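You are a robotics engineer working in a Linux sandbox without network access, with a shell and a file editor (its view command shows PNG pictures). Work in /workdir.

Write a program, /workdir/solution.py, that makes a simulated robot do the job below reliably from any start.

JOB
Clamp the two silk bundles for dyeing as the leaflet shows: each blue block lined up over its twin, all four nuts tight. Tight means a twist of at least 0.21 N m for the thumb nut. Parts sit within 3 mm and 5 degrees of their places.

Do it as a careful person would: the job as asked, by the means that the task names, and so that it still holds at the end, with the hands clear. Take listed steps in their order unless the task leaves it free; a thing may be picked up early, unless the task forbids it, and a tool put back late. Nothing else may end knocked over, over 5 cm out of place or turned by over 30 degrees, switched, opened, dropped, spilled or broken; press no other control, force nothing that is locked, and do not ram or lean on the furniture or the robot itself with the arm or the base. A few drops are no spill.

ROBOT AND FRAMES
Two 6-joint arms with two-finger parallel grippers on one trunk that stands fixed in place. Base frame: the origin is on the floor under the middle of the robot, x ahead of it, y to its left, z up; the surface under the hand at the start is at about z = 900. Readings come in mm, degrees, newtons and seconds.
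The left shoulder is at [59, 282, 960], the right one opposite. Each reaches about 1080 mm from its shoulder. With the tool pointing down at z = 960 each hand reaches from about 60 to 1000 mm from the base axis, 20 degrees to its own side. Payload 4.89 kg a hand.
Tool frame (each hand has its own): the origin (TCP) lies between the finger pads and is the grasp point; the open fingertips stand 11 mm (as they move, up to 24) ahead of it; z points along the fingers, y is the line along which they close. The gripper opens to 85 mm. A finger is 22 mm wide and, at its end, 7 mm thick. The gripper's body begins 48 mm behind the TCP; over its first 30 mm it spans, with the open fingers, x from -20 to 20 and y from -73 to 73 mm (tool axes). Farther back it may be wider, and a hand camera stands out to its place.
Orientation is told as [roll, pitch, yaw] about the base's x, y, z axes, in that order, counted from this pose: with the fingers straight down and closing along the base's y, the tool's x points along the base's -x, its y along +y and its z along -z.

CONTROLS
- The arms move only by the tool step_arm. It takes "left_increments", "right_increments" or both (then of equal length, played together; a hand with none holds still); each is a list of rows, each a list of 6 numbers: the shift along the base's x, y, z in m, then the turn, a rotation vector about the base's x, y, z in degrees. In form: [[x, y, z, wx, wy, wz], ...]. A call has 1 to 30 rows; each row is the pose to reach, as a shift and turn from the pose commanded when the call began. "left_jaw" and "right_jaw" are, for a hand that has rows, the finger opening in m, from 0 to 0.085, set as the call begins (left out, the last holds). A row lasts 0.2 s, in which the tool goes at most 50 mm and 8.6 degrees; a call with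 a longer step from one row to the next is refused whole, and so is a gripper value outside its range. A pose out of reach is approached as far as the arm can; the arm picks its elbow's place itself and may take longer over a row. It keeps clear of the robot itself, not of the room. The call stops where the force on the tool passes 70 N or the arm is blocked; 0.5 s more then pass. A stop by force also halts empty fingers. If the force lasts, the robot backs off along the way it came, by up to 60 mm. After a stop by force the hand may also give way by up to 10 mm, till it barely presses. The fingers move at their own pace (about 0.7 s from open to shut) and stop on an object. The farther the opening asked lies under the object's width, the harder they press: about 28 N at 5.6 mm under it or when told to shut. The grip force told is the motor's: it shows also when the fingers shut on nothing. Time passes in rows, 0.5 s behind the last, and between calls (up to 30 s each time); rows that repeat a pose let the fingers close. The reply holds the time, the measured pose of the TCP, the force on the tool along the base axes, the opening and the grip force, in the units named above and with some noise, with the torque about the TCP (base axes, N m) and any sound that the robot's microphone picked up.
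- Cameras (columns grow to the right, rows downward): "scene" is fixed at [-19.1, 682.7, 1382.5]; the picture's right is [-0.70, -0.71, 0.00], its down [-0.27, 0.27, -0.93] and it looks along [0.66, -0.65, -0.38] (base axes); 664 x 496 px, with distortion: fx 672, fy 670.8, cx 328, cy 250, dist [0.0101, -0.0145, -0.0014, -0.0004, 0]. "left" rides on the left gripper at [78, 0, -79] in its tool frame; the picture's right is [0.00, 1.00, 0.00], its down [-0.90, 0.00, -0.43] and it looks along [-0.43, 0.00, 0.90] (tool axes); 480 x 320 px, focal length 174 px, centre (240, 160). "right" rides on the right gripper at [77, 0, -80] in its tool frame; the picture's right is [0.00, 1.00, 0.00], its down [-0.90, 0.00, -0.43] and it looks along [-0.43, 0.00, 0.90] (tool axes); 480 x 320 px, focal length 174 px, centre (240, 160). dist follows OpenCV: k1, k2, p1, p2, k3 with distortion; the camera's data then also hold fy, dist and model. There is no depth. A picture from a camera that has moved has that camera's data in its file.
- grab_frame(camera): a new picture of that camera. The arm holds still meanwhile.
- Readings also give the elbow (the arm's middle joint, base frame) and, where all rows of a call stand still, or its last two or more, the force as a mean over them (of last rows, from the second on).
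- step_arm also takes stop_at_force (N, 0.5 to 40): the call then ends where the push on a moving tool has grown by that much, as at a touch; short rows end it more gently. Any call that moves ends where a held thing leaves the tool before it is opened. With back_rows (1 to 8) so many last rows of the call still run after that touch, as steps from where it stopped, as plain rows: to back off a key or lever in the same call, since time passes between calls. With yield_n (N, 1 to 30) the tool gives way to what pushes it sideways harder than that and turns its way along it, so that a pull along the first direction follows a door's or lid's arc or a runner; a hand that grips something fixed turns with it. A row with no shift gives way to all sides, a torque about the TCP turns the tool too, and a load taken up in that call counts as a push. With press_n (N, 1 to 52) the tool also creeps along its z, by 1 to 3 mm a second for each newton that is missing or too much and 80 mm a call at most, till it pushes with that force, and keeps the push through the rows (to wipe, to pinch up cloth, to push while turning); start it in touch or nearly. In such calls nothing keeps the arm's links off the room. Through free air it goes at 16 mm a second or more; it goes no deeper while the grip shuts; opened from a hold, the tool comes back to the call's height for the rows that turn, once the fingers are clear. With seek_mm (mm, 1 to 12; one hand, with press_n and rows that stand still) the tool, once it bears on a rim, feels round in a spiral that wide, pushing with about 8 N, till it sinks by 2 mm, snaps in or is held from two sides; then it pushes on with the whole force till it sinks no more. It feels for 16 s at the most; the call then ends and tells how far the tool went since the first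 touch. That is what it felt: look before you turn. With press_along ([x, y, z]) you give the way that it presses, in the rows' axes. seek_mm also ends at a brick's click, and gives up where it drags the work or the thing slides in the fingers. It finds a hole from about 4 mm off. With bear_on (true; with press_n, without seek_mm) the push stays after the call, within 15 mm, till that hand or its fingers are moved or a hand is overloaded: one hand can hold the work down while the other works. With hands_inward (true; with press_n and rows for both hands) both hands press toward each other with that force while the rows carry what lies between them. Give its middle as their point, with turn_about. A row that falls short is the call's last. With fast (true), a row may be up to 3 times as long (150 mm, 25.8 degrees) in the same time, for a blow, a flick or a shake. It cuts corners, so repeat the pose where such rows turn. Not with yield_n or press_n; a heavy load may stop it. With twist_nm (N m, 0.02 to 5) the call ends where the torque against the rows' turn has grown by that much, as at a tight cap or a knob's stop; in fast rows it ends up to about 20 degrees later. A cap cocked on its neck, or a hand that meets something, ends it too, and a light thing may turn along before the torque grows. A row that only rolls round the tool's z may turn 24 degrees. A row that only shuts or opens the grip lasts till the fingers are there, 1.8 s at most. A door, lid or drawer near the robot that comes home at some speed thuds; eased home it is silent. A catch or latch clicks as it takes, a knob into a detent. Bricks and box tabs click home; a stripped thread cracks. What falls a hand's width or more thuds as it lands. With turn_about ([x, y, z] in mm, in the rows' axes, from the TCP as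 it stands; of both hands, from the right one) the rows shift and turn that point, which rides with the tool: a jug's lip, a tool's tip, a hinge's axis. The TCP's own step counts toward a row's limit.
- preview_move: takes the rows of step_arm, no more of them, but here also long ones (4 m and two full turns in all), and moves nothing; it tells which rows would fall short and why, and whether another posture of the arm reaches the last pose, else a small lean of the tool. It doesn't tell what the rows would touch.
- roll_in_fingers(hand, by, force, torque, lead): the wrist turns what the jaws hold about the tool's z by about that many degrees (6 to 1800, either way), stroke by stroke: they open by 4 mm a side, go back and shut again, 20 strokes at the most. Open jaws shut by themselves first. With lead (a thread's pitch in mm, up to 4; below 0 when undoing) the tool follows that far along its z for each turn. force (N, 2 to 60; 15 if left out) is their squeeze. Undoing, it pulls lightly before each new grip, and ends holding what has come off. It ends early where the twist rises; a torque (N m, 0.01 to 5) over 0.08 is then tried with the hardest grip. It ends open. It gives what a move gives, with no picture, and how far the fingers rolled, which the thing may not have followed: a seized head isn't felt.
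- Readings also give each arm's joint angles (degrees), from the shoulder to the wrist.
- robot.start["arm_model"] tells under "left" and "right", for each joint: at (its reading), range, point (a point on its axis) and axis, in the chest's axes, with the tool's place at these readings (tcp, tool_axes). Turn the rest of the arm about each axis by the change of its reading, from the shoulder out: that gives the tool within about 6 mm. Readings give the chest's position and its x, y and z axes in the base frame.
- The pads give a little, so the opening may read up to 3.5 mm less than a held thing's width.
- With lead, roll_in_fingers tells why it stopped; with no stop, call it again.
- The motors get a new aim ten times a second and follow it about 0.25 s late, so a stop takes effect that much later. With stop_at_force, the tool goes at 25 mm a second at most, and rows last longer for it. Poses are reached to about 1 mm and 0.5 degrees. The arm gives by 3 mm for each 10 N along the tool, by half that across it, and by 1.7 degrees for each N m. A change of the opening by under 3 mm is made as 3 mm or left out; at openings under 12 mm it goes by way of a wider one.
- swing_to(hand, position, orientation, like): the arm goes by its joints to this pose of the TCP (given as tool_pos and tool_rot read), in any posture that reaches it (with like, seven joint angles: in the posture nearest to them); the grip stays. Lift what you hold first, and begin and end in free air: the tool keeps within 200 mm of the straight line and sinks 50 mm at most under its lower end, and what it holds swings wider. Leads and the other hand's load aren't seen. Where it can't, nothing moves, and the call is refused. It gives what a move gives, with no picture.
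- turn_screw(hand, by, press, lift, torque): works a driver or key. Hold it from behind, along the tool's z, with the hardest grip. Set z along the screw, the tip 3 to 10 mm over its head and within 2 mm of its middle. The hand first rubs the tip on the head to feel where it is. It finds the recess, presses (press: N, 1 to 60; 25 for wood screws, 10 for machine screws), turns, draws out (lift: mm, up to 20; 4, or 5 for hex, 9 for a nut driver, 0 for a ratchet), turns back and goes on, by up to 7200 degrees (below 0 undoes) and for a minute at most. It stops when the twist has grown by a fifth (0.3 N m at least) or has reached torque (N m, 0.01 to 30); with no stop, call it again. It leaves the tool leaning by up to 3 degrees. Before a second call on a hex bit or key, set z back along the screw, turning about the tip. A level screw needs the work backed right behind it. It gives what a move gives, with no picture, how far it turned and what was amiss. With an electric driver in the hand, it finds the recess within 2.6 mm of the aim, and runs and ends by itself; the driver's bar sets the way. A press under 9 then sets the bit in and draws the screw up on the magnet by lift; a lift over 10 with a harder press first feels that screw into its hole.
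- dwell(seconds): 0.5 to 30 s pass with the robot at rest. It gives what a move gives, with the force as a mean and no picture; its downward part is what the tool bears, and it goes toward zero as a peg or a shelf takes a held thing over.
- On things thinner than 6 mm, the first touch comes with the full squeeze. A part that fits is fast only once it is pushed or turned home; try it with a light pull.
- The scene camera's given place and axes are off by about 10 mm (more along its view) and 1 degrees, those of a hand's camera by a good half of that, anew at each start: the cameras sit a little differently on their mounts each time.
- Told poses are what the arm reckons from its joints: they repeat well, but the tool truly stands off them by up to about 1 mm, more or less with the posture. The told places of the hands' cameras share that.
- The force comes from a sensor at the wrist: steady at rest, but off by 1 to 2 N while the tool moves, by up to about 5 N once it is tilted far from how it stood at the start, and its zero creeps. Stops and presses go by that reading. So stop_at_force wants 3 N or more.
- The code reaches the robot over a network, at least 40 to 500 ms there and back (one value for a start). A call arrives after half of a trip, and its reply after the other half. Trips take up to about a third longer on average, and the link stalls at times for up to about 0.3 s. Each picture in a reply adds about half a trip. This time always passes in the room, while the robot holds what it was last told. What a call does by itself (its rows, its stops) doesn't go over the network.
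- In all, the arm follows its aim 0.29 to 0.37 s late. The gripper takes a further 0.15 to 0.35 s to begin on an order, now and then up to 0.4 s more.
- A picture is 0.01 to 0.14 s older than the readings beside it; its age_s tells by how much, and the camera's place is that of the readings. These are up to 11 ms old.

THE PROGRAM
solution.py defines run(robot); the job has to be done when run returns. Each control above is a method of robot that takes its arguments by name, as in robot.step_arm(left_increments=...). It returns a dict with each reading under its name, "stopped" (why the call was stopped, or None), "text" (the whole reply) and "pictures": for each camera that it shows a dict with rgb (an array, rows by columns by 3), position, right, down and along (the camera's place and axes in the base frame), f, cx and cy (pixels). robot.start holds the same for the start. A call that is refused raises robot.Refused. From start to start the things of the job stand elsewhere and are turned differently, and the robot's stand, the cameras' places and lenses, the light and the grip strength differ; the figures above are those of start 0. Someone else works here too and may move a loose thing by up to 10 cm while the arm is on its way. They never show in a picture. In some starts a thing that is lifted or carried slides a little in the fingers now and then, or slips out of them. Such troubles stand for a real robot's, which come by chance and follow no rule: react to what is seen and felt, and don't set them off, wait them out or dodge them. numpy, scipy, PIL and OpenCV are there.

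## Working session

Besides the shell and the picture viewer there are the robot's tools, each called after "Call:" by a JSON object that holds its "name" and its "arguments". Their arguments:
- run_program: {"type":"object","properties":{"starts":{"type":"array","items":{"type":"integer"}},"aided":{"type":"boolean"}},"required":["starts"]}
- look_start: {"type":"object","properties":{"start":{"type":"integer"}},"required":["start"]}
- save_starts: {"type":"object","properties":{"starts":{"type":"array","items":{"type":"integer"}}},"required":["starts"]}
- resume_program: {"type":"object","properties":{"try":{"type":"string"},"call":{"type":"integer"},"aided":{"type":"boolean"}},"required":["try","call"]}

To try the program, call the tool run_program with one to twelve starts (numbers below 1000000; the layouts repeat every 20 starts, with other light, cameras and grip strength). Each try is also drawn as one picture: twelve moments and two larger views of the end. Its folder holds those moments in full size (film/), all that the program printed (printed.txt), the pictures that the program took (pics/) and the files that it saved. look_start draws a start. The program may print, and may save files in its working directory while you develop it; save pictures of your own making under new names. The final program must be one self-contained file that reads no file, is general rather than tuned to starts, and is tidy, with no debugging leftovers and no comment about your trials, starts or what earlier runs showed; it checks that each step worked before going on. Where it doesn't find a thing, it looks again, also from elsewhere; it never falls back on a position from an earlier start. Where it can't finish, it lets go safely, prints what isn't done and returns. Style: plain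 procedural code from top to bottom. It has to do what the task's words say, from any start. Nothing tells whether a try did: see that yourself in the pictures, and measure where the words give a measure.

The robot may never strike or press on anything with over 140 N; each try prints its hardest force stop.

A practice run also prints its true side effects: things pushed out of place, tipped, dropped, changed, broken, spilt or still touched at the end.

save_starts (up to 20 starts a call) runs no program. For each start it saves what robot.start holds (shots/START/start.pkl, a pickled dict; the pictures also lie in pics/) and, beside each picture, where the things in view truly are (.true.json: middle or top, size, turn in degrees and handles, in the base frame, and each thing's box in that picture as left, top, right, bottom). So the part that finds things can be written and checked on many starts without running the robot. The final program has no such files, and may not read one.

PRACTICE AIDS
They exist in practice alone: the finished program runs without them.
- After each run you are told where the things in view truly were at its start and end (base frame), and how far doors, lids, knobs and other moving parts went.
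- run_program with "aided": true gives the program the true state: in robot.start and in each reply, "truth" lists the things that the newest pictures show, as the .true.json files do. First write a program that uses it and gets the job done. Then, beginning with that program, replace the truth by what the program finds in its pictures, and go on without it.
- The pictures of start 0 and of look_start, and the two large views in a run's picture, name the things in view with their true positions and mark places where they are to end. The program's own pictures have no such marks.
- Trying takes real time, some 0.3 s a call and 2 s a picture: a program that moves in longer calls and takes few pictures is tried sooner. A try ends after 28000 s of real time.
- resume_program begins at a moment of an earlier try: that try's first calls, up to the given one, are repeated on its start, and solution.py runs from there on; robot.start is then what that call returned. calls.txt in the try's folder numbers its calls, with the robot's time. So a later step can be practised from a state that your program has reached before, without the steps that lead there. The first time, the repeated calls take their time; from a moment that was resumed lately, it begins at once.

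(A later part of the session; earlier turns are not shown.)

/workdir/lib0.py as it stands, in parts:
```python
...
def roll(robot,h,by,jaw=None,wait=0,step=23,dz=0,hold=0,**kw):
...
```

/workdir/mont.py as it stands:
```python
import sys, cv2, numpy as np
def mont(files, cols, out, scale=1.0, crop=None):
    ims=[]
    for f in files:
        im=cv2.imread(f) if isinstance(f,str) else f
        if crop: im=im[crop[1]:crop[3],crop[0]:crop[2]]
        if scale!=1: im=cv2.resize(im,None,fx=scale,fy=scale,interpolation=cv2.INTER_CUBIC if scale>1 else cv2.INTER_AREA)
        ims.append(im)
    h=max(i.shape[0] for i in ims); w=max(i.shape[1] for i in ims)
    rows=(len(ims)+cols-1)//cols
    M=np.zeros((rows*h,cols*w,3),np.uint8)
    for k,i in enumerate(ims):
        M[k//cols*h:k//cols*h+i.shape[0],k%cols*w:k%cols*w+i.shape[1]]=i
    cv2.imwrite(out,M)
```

```bash
mkdir -p /workdir/src; cd /workdir; cat > src/10_head.py <<'E'
"""Clamp two silk bundles for dyeing.

Bundles, twin blocks, bars and nuts go on the clamp base in the leaflet's order;
then one hand holds the base down while the other tightens each pair of nuts.
Lengths are in mm and angles in degrees. A pose is a 4 x 4 matrix in the base frame.
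A part's own frame lies in the middle of its underside, with x along its long side.
"""
import cv2
import numpy as np
from scipy.spatial.transform import Rotation

HANDS = ("left", "right")
TABLE = 900.0

# The clamp base. Its x axis points from the round block to the square one.
PLATE_TOP, LOWER_TOP, STUD_TOP = 15.0, 21.0, 73.0
STATION = 85.0
STUDS = (-135.0, -35.0, 35.0, 135.0)

# Loose parts: colour class, length, width, height, and the turn after which each looks the same.
KINDS = {
    "white": dict(colour="white", size=(70.0, 56.0, 14.0), period=180),
    "yellow": dict(colour="yellow", size=(70.0, 56.0, 14.0), period=180),
    "round": dict(colour="blue", size=(44.0, 44.0, 15.0), period=0),
    "square": dict(colour="blue", size=(36.0, 36.0, 15.0), period=90),
    "bar": dict(colour="wood", size=(128.0, 24.0, 12.0), period=180),
    "nut": dict(colour="dark", size=(30.0, 30.0, 16.0), period=0),
}
NUT_HUB = 5.0

# What the program knows while it runs.
state = {}


# ---------------------------------------------------------------- geometry

def rot(axis, degrees):
    return Rotation.from_euler(axis, degrees, degrees=True).as_matrix()


def make_pose(position, axes=np.eye(3)):
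    pose = np.eye(4)
    pose[:3, :3], pose[:3, 3] = axes, position
    return pose


def flat_pose(x, y, z, yaw=0.0):
    return make_pose([x, y, z], rot("z", yaw))


def tool_pose(position, yaw=0.0, pitch=0.0, roll=0.0):
    return make_pose(position, rot("xyz", [roll, pitch, yaw]) @ np.diag([-1.0, 1.0, -1.0]))


def shifted(pose, shift):
    return make_pose(pose[:3, 3] + shift, pose[:3, :3])


def carry(pose, points):
    return np.asarray(points, float) @ pose[:3, :3].T + pose[:3, 3]


def inverse(pose):
    return make_pose(-pose[:3, :3].T @ pose[:3, 3], pose[:3, :3].T)


def yaw_of(pose):
    return np.degrees(np.arctan2(-pose[0, 1], pose[1, 1]))


def tilt_of(pose):
    return np.degrees(np.arccos(min(1.0, abs(pose[2, 2]))))


def wrap(angle, period=360.0):
    return (angle + period / 2) % period - period / 2 if period else 0.0


def apart(a, b):
    """Horizontal distance between two poses."""
    return np.linalg.norm(a[:2, 3] - b[:2, 3])


def rectangle(length, width):
    return np.array([[1, 1], [-1, 1], [-1, -1], [1, -1]]) * [length / 2, width / 2]


def circle(radius, corners=36):
    angles = np.arange(corners) * 2 * np.pi / corners
    return radius * np.c_[np.cos(angles), np.sin(angles)]


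def footprint(kind):
    length, width, _ = KINDS[kind]["size"]
    return rectangle(length, width) if KINDS[kind]["period"] else circle(length / 2)


def along_polygon(polygon, spacing):
    """Evenly spaced points on a polygon's sides, each with its side's direction."""
    points, directions = [], []
    for a, b in zip(polygon, np.roll(polygon, -1, axis=0)):
        length = np.linalg.norm(b - a)
        count = max(1, round(length / spacing))
        points.append(a + np.outer((np.arange(count) + 0.5) / count, b - a))
        directions.append(np.tile((b - a) / length, (count, 1)))
    return np.vstack(points), np.vstack(directions)


def at_height(points, z):
    return np.c_[points, np.broadcast_to(z, len(points))]


def prisms(kind):
    """What the cameras look for: (polygon, bottom, top, colour class) for each piece of a thing."""
    if kind == "base":
        diamond = rectangle(36, 36) @ rot("z", 45)[:2, :2]
        return [(rectangle(320, 100), 0.0, PLATE_TOP, "white"),
                (circle(22) - [STATION, 0], PLATE_TOP, LOWER_TOP, "blue"),
                (diamond + [STATION, 0], PLATE_TOP, LOWER_TOP, "blue")]
    height, colour = KINDS[kind]["size"][2], KINDS[kind]["colour"]
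    if kind == "nut":
        return [(circle(14.9), NUT_HUB, height, colour), (circle(3.2, 12), height, height, "hole")]
    return [(footprint(kind), 0.0, height, colour)]


def fingertip(opening):
    """How far the fingertips stand ahead of the TCP."""
    return np.interp(opening, [0, 12, 30, 44, 56, 70, 85], [23.9, 24.2, 23.5, 22.2, 19.9, 16.6, 11.1])
E
cat > src/20_vision.py <<'E'


# ---------------------------------------------------------------- pictures

def make_view(hand, picture, opening):
    """A picture, its colours scaled so that the table top has a fixed colour, with its camera's data."""
    rgb = picture["rgb"].astype(np.float32)
    r, g, b = rgb[..., 0], rgb[..., 1], rgb[..., 2]
    brown = (r > 1.08 * g) & (g > 1.12 * b) & (r < 1.7 * g) & (g < 1.9 * b) & (r > 45)
    if brown.mean() > 0.04:
        state["gain"][hand] = np.float32([1.22, 1.0, 0.775]) / np.median(rgb[brown], axis=0)
    axes = np.array([picture["right"], picture["down"], picture["along"]], float).T
    return dict(hand=hand, opening=opening, f=picture["f"], centre=np.array([picture["cx"], picture["cy"]]) - 0.5,
                image=cv2.GaussianBlur(rgb * state["gain"][hand], (0, 0), 0.6),
                told=make_pose(picture["position"], Rotation.from_matrix(axes).as_matrix()))


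def camera_of(view):
    return view["told"] @ state["mount"][view["hand"]]


def tool_of(view):
    return view["told"] @ inverse(state["told_mount"][view["hand"]])


def project(view, points):
    """Pixels and camera coordinates of points."""
    local = carry(inverse(camera_of(view)), points)
    return view["centre"] + view["f"] * local[..., :2] / np.maximum(local[..., 2:], 1.0), local


def sample(image, pixels):
    return cv2.remap(image, pixels.astype(np.float32), None, cv2.INTER_LINEAR, borderMode=cv2.BORDER_CONSTANT)


def free_mask(view):
    """The pixels that the hand's own gripper does not cover."""
    half, tip = view["opening"] / 2, fingertip(view["opening"])
    pieces = [[(11, half, tip), (11, half + 8, tip), (11, half, tip - 38), (11, half + 14, tip - 38)],
              [(14, half + 1, tip - 38), (14, half + 26, tip - 43), (14, half + 26, tip - 58), (14, half, tip - 58)],
              [(20, half + 1, tip - 41), (20, half + 13, tip - 41), (20, 7, -66), (20, 24, -72)],
              [(20, half + 15, tip - 45), (20, half + 30, tip - 45), (20, 55, -80), (20, 76, -80)],
              [(16, 0, -48), (16, 30, -48), (32, 0, -72), (32, 40, -72)]]
    mask = np.ones(view["image"].shape[:2], np.uint8)
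    for piece in pieces:
        for side in (1, -1):
            corners = np.vstack([np.multiply(piece, [1, side, 1]), np.multiply(piece, [-1, side, 1])])
            pixels, _ = project(view, carry(tool_of(view), corners))
            cv2.fillConvexPoly(mask, cv2.convexHull(np.round(pixels).astype(np.int32)), 0)
    margin = 3 if view["hand"] in state["calibrated"] else 14
    mask = cv2.erode(mask, cv2.getStructuringElement(cv2.MORPH_ELLIPSE, (2 * margin + 1,) * 2))
    mask[:3], mask[-3:], mask[:, :3], mask[:, -3:] = 0, 0, 0, 0
    return mask.astype(np.float32)


def is_colour(image, colour, lit=False):
    """Pixels of a colour class: in any shade, or (lit) as bright as a top face."""
    r, g, b = image[..., 0] + 0.01, image[..., 1] + 0.01, image[..., 2] + 0.01
    red, blue = r / g, b / g
    if colour == "blue":
        return (b > 1.3 * r) & (b > 0.3)
    if colour == "yellow":
        return (blue < 0.63) & (red < 1.17) & (g > (1.2 if lit else 0.6))
    if colour == "white":
        return (blue > 0.88) & (blue < 1.2) & (red < 1.11) & (g > (1.25 if lit else 0.7))
    if colour == "wood":
        return (blue > 0.56) & (blue < 0.88) & (red > 1.06) & (red < 1.3) & (g > (1.25 if lit else 0.7))
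    if colour == "dark":
        return (g < 0.7) & (b < 1.3 * r) & ((blue > 0.86) | (g < 0.33))
    return (blue > 0.66) & (blue < 0.88) & (red > 1.1) & (red < 1.36) & (g < 1.25) & (g > 0.55)


# ---------------------------------------------------------------- fitting shapes to edges

def outline(view, pose, prism, top_only):
    """Points on a prism's outline as the camera sees it, and the outline's outward normals in the picture."""
    polygon, bottom, top, _ = prism
    eye = carry(inverse(pose), camera_of(view)[:3, 3])
    spacing = min(6.0, max(1.5, np.ptp(polygon, axis=0).min() / 14))
    points, directions = along_polygon(polygon, spacing)
    outward = np.c_[directions[:, 1], -directions[:, 0]]
    facing = np.sum((eye[:2] - points) * outward, axis=1) > 0
    local = at_height(points, top if top_only else np.where(facing, bottom, top))
    world = carry(pose, local)
    pixels, _ = project(view, world)
    ahead, _ = project(view, carry(pose, local + at_height(directions, 0.0)))
    normals = (ahead - pixels)[:, ::-1] * [-1, 1]
    return world, pixels, normals / (np.linalg.norm(normals, axis=1, keepdims=True) + 1e-9)


def find_edges(view, mask, pose, prism, reach, top_only):
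    """Match a prism's outline to edges within reach pixels.

    Gives the matched points, their edge pixels and normals, and how many points are in sight and in all.
    """
    world, pixels, normals = outline(view, pose, prism, top_only)
    total, colour = len(world), prism[3]
    steps = np.arange(-reach - 2.5, reach + 2.6, 0.5)
    rays = pixels[:, None] + steps[:, None] * normals[:, None]
    free = sample(mask, rays) > 0.99
    seen = free[:, len(steps) // 2] & (project(view, world)[1][:, 2] > 20)
    profile = sample(view["image"], rays)
    slope = profile[:, 2:] - profile[:, :-2]
    strength = np.linalg.norm(slope, axis=2)
    inside, outside = profile[:, :-10], profile[:, 10:]
    darkens = (inside - outside).sum(axis=2)
    if colour == "hole":
        fits = (darkens < -0.1) & (inside[..., 1] < 0.5) & (outside[..., 1] < 0.8)
    elif top_only:
        fits = is_colour(inside, colour) & (slope[:, 4:-4].sum(axis=2) < 0)
    elif colour == "wood":
        fits = is_colour(inside, colour) & ((darkens > 0.3) | ~is_colour(outside, colour))
    else:
        fits = is_colour(inside, colour) & ~is_colour(outside, colour)
    before, here, after = strength[:, 3:-5], strength[:, 4:-4], strength[:, 5:-3]
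    peak = (here >= before) & (here > after) & (here > 0.035) & fits & free[:, 5:-5]
    merit = peak * np.sqrt(here) * np.exp(-0.5 * (steps[5:-5] / reach) ** 2)
    rows, best = np.arange(total), merit.argmax(axis=1)
    before, here, after = before[rows, best], here[rows, best], after[rows, best]
    offset = steps[5:-5][best] + 0.25 * (after - before) / np.maximum(2 * here - before - after, 1e-6)
    found = seen & (merit[rows, best] > 0)
    return world[found], (pixels + offset[:, None] * normals)[found], normals[found], seen.sum(), total


def nudge(step):
    """The pose of a small shift (mm) and turn (radians)."""
    return make_pose(step[:3], Rotation.from_rotvec(step[3:]).as_matrix())


def fit_shape(views, pieces, pose, spread, reaches=(6, 4, 2.5, 2, 1.5), calibrate=False, top_only=False):
    """Fit a thing's pose to its edges in the views.

    spread tells how far the pose may be off in the thing's own axes (mm, degrees; 0 holds it).
    With calibrate, the camera's seat on the hand is fitted too. Gives the pose, the share of
    the outline in sight that lies on edges, and the share of the outline that is in sight.
    """
    hand = views[0]["hand"]
    sigma = np.r_[spread[:3], np.radians(spread[3:]), 0.25, np.array([8, 8, 8, 0.02, 0.02, 0.02]) * calibrate]
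    scaled = np.zeros(13)
    masks = [free_mask(view) for view in views]
    support = sight = 0.0
    for reach in reaches:
        matches, seen, total = [], 0, 0
        for view, mask in zip(views, masks):
            for prism in pieces:
                world, pixels, normals, n_seen, n_total = find_edges(view, mask, pose, prism, reach, top_only)
                matches.append((view, carry(inverse(pose), world), pixels, normals, prism[3] != "hole"))
                seen, total = seen + n_seen, total + n_total
        for _ in range(3):
            rows, errors = [], []
            for view, points, pixels, normals, outer in matches:
                placed, local = project(view, carry(pose, points))
                ray = -np.sum(normals * local[:, :2], axis=1) / local[:, 2]
                by_camera = np.c_[normals, ray] * view["f"] / local[:, 2:]
                by_part = by_camera @ camera_of(view)[:3, :3].T @ pose[:3, :3]
                rows.append(np.c_[by_part, np.cross(points, by_part), np.full(len(points), 1.0 * outer),
                                  -by_camera, -np.cross(local, by_camera)])
                errors.append(np.sum((pixels - placed) * normals, axis=1) - outer * scaled[6] * sigma[6])
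            rows, errors = np.vstack(rows) * sigma, np.concatenate(errors)
            weights = 4 / (1 + (errors / (0.25 * reach)) ** 2) ** 2
            step = np.linalg.solve((rows.T * weights) @ rows + np.eye(13), rows.T @ (weights * errors) - scaled)
            scaled += step
            pose = pose @ nudge(step[:6] * sigma[:6])
            if calibrate:
                state["mount"][hand] = state["mount"][hand] @ nudge(step[7:] * sigma[7:])
        support, sight = np.sum(np.abs(errors) < 0.9) / max(seen, 1), seen / total
    return pose, support, sight
E
cat > dev.py <<'E'
import glob,pickle,numpy as np,cv2
src=''.join(open(f).read() for f in sorted(glob.glob('/workdir/src/*.py')))
exec(compile(src,'sol','exec'))
np.set_printoptions(precision=2,suppress=True,linewidth=170)
def reset():
    state.clear()
    state.update(gain={h:np.float32([.009]*3) for h in HANDS},mount={h:np.eye(4) for h in HANDS},told_mount={},calibrated=set())
def oldview(f,hand='left'):
    pic,r,t=pickle.load(open(f,'rb'))
    v=make_view(hand,pic,r[hand+'_width'])
    ro=r[hand+'_tool_rot']; v['tool']=tool_pose(r[hand+'_tool_pos'],ro[2],ro[1],ro[0]); v['truth']=t
    state['told_mount'].setdefault(hand,inverse(v['tool'])@v['told'])
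    return v
def show(v,items=(),scale=3,crop=None,mask=True,top_only=False):
    im=np.clip(v['image'][...,::-1]*115,0,255).astype(np.uint8)
    im=cv2.resize(im,None,fx=scale,fy=scale,interpolation=cv2.INTER_CUBIC)
    m=free_mask(v)
    if mask:
        cs,_=cv2.findContours(cv2.resize(m.astype(np.uint8),None,fx=scale,fy=scale),cv2.RETR_LIST,cv2.CHAIN_APPROX_NONE)
        cv2.drawContours(im,cs,-1,(255,0,255),1)
    for kind,pose in items:
        for pr in (prisms(kind) if isinstance(kind,str) else kind):
            w,p,n=outline(v,pose,pr,top_only)
            for q in p:
                if abs(q).max()<2000: cv2.circle(im,tuple(np.round((q+.5)*scale-.5).astype(int).tolist()),1,(0,0,255),-1)
            w,p,n,_,_=find_edges(v,m,pose,pr,2,top_only)
            for q in p: cv2.circle(im,tuple(np.round((q+.5)*scale-.5).astype(int).tolist()),1,(0,255,0),-1)
    if crop: im=im[crop[1]*scale:crop[3]*scale,crop[0]*scale:crop[2]*scale]
    return im
def ps(p): return '(%.2f %.2f %.2f) y%.2f t%.2f'%(*p[:3,3],yaw_of(p),tilt_of(p))
E
cat > t1.py <<'E'
from dev import *
from mont import mont
reset()
vs=[oldview(f) for f in sorted(glob.glob('runs/004_start0/c??.pkl'))]
FLAT=[10,10,0,0,0,5]
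P=flat_pose(605,70,900,-90)
P,s,g=fit_shape(vs,prisms('base'),P,FLAT,(12,10,8,6,4,2.5,2,1.5),calibrate=True)
state['calibrated'].add('left')
P,s,g=fit_shape(vs,prisms('base'),P,FLAT,(2,1.5,1.5),calibrate=True)
M=state['mount']['left']
print(ps(P),s,g,M[:3,3],Rotation.from_matrix(M[:3,:3]).as_rotvec(degrees=True))
for v in vs:
    Q,s,g=fit_shape([v],prisms('base'),P,FLAT); Q2,_,_=fit_shape([v],prisms('base'),P,[10,10,5,0,0,5]); print(ps(Q),'%.2f %.2f'%(s,g),ps(Q2))
mont([show(vs[k],[('base',P)],2) for k in (0,4,6,13)]+[show(oldview(f'runs/004_start0/jaw{w}.pkl'),[],2) for w in (56,30)],2,'v/a.png')
pickle.dump(state,open('st0.pkl','wb'))
E
python3 t1.py
```

```text
(605.26 70.17 900.00) y-90.04 t0.00 0.9683086462280399 0.8399884259259259 [ 5.62  7.95 -0.18] [-0.72  0.11  0.22]
(605.26 70.27 900.00) y-90.04 t0.00 0.98 0.55 (605.24 70.11 900.47) y-90.03 t0.00
(605.34 70.02 900.00) y-90.04 t0.00 0.97 0.87 (605.31 69.76 900.96) y-90.03 t0.00
(605.09 70.12 900.00) y-90.03 t0.00 0.97 0.81 (605.09 70.12 899.92) y-90.04 t0.00
(605.13 69.99 900.00) y-90.04 t0.00 0.98 0.83 (605.11 70.11 900.89) y-90.02 t0.00
(605.33 70.02 900.00) y-90.10 t0.00 0.97 0.96 (605.24 70.10 900.23) y-90.10 t0.00
(605.43 70.29 900.00) y-90.01 t0.00 0.97 0.98 (605.50 70.41 899.80) y-90.01 t0.00
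(605.30 70.39 900.00) y-90.00 t0.00 0.96 1.00 (605.31 70.32 899.79) y-90.02 t0.00
(605.42 70.08 900.00) y-90.02 t0.00 0.99 1.00 (605.39 70.12 899.70) y-90.02 t0.00
(605.17 70.26 900.00) y-90.02 t0.00 0.93 0.87 (605.17 70.42 900.54) y-90.02 t0.00
(605.28 70.14 900.00) y-90.05 t0.00 0.99 0.57 (605.33 70.32 900.57) y-90.07 t0.00
(605.47 70.18 900.00) y-90.01 t0.00 0.97 0.83 (605.47 70.18 899.91) y-90.01 t0.00
(605.27 70.37 900.00) y-90.04 t0.00 0.98 0.81 (605.28 70.39 900.28) y-90.04 t0.00
(605.18 70.11 900.00) y-90.05 t0.00 1.00 0.75 (605.20 70.13 900.06) y-90.06 t0.00
(605.17 70.22 900.00) y-90.04 t0.00 0.99 0.85 (605.23 70.22 900.22) y-90.04 t0.00
(605.39 70.32 900.00) y-90.04 t0.00 0.99 0.78 (605.38 70.29 899.86) y-90.05 t0.00
(605.28 69.96 900.00) y-90.05 t0.00 0.98 1.00 (605.26 70.05 899.63) y-90.05 t0.00
```

View /workdir/v/a.png

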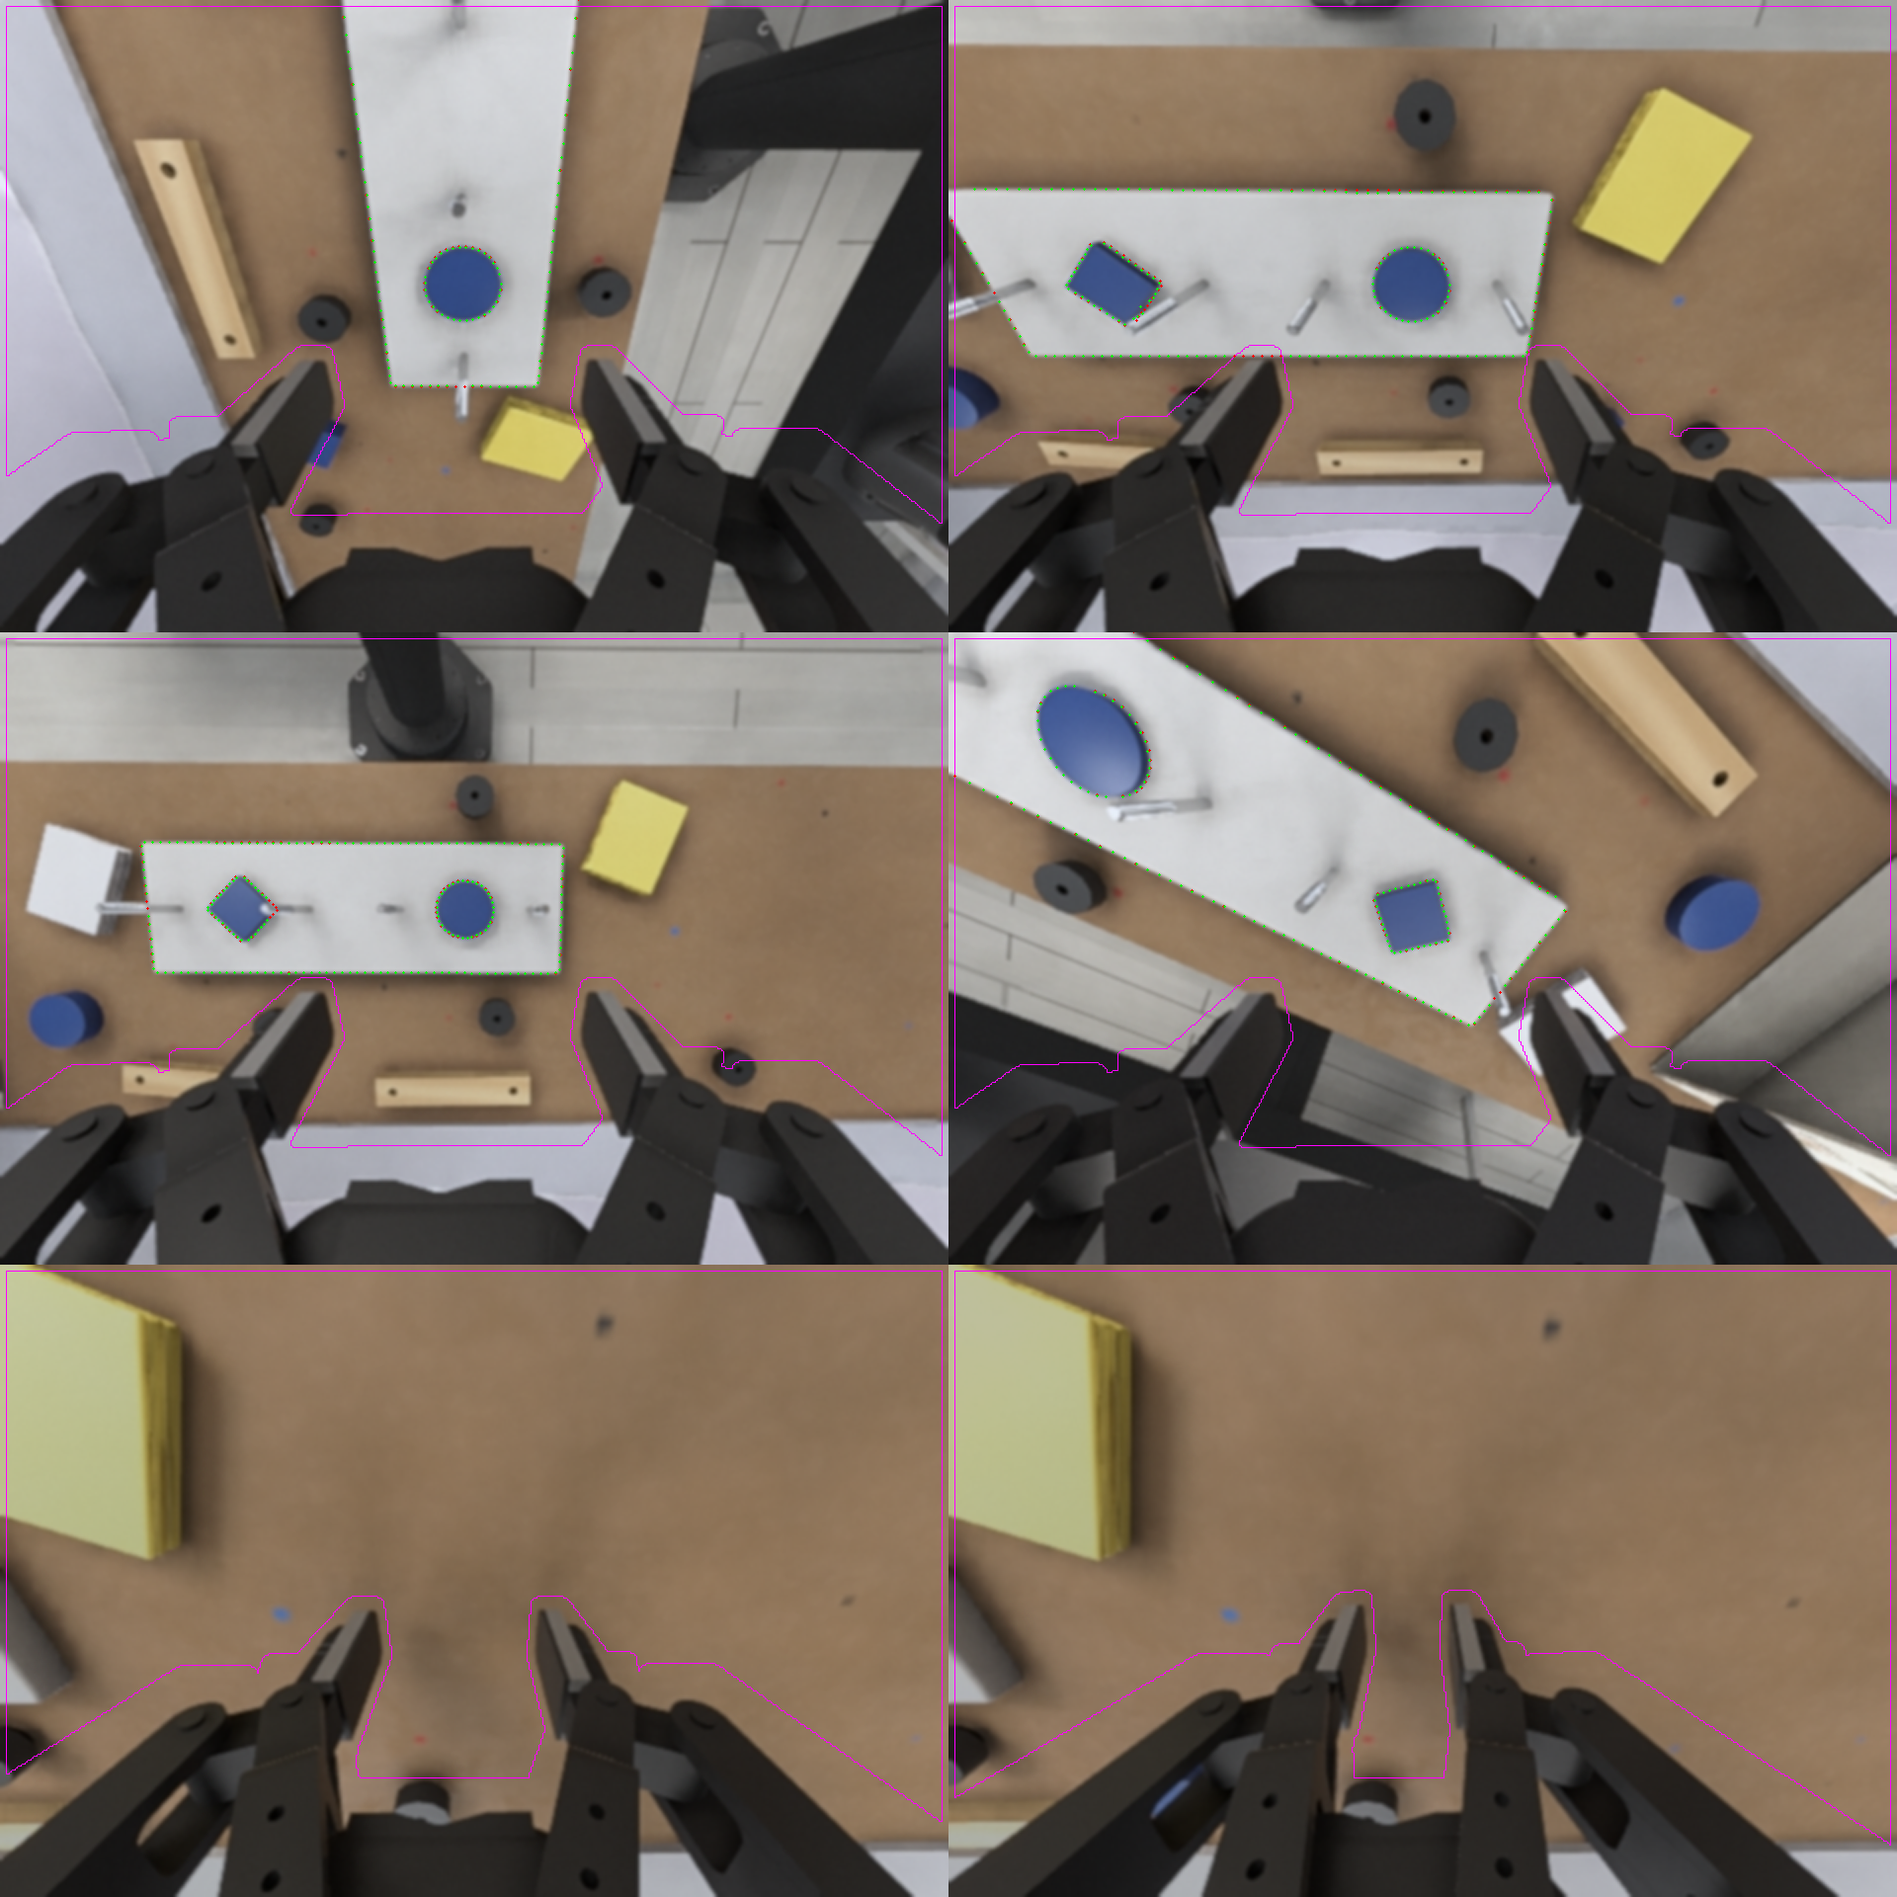

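```bash
cd /workdir; ls; ls src runs; cat src/10_head.py
```

```text
dev.py
lib0.py
mont.py
pics
runs
shots
solution.py
src
st0.pkl
start0
stats.py
t1.py
v
runs:
002_start3
003_start0
004_start0
005_start0
006_start0
007_start0
008_start0
009_start0
010_start0
011_start0
012_start0

src:
10_head.py
20_vision.py
"""Clamp two silk bundles for dyeing.

Bundles, twin blocks, bars and nuts go on the clamp base in the leaflet's order;
then one hand holds the base down while the other tightens each pair of nuts.
Lengths are in mm and angles in degrees. A pose is a 4 x 4 matrix in the base frame.
A part's own frame lies in the middle of its underside, with x along its long side.
"""
import cv2
import numpy as np
from scipy.spatial.transform import Rotation

HANDS = ("left", "right")
TABLE = 900.0

# The clamp base. Its x axis points from the round block to the square one.
PLATE_TOP, LOWER_TOP, STUD_TOP = 15.0, 21.0, 73.0
STATION = 85.0
STUDS = (-135.0, -35.0, 35.0, 135.0)

# Loose parts: colour class, length, width, height, and the turn after which each looks the same.
KINDS = {
    "white": dict(colour="white", size=(70.0, 56.0, 14.0), period=180),
    "yellow": dict(colour="yellow", size=(70.0, 56.0, 14.0), period=180),
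    "round": dict(colour="blue", size=(44.0, 44.0, 15.0), period=0),
    "square": dict(colour="blue", size=(36.0, 36.0, 15.0), period=90),
    "bar": dict(colour="wood", size=(128.0, 24.0, 12.0), period=180),
    "nut": dict(colour="dark", size=(30.0, 30.0, 16.0), period=0),
}
NUT_HUB = 5.0

# What the program knows while it runs.
state = {}


# ---------------------------------------------------------------- geometry

def rot(axis, degrees):
    return Rotation.from_euler(axis, degrees, degrees=True).as_matrix()


def make_pose(position, axes=np.eye(3)):
    pose = np.eye(4)
    pose[:3, :3], pose[:3, 3] = axes, position
    return pose


def flat_pose(x, y, z, yaw=0.0):
    return make_pose([x, y, z], rot("z", yaw))


def tool_pose(position, yaw=0.0, pitch=0.0, roll=0.0):
    return make_pose(position, rot("xyz", [roll, pitch, yaw]) @ np.diag([-1.0, 1.0, -1.0]))


def shifted(pose, shift):
    return make_pose(pose[:3, 3] + shift, pose[:3, :3])


def carry(pose, points):
    return np.asarray(points, float) @ pose[:3, :3].T + pose[:3, 3]


def inverse(pose):
    return make_pose(-pose[:3, :3].T @ pose[:3, 3], pose[:3, :3].T)


def yaw_of(pose):
    return np.degrees(np.arctan2(-pose[0, 1], pose[1, 1]))


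def tilt_of(pose):
    return np.degrees(np.arccos(min(1.0, abs(pose[2, 2]))))


def wrap(angle, period=360.0):
    return (angle + period / 2) % period - period / 2 if period else 0.0


def apart(a, b):
    """Horizontal distance between two poses."""
    return np.linalg.norm(a[:2, 3] - b[:2, 3])


def rectangle(length, width):
    return np.array([[1, 1], [-1, 1], [-1, -1], [1, -1]]) * [length / 2, width / 2]


def circle(radius, corners=36):
    angles = np.arange(corners) * 2 * np.pi / corners
    return radius * np.c_[np.cos(angles), np.sin(angles)]


def footprint(kind):
    length, width, _ = KINDS[kind]["size"]
    return rectangle(length, width) if KINDS[kind]["period"] else circle(length / 2)


def along_polygon(polygon, spacing):
    """Evenly spaced points on a polygon's sides, each with its side's direction."""
    points, directions = [], []
    for a, b in zip(polygon, np.roll(polygon, -1, axis=0)):
        length = np.linalg.norm(b - a)
        count = max(1, round(length / spacing))
        points.append(a + np.outer((np.arange(count) + 0.5) / count, b - a))
        directions.append(np.tile((b - a) / length, (count, 1)))
    return np.vstack(points), np.vstack(directions)


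def at_height(points, z):
    return np.c_[points, np.broadcast_to(z, len(points))]


def prisms(kind):
    """What the cameras look for: (polygon, bottom, top, colour class) for each piece of a thing."""
    if kind == "base":
        diamond = rectangle(36, 36) @ rot("z", 45)[:2, :2]
        return [(rectangle(320, 100), 0.0, PLATE_TOP, "white"),
                (circle(22) - [STATION, 0], PLATE_TOP, LOWER_TOP, "blue"),
                (diamond + [STATION, 0], PLATE_TOP, LOWER_TOP, "blue")]
    height, colour = KINDS[kind]["size"][2], KINDS[kind]["colour"]
    if kind == "nut":
        return [(circle(14.9), NUT_HUB, height, colour), (circle(3.2, 12), height, height, "hole")]
    return [(footprint(kind), 0.0, height, colour)]


def fingertip(opening):
    """How far the fingertips stand ahead of the TCP."""
    return np.interp(opening, [0, 12, 30, 44, 56, 70, 85], [23.9, 24.2, 23.5, 22.2, 19.9, 16.6, 11.1])
```

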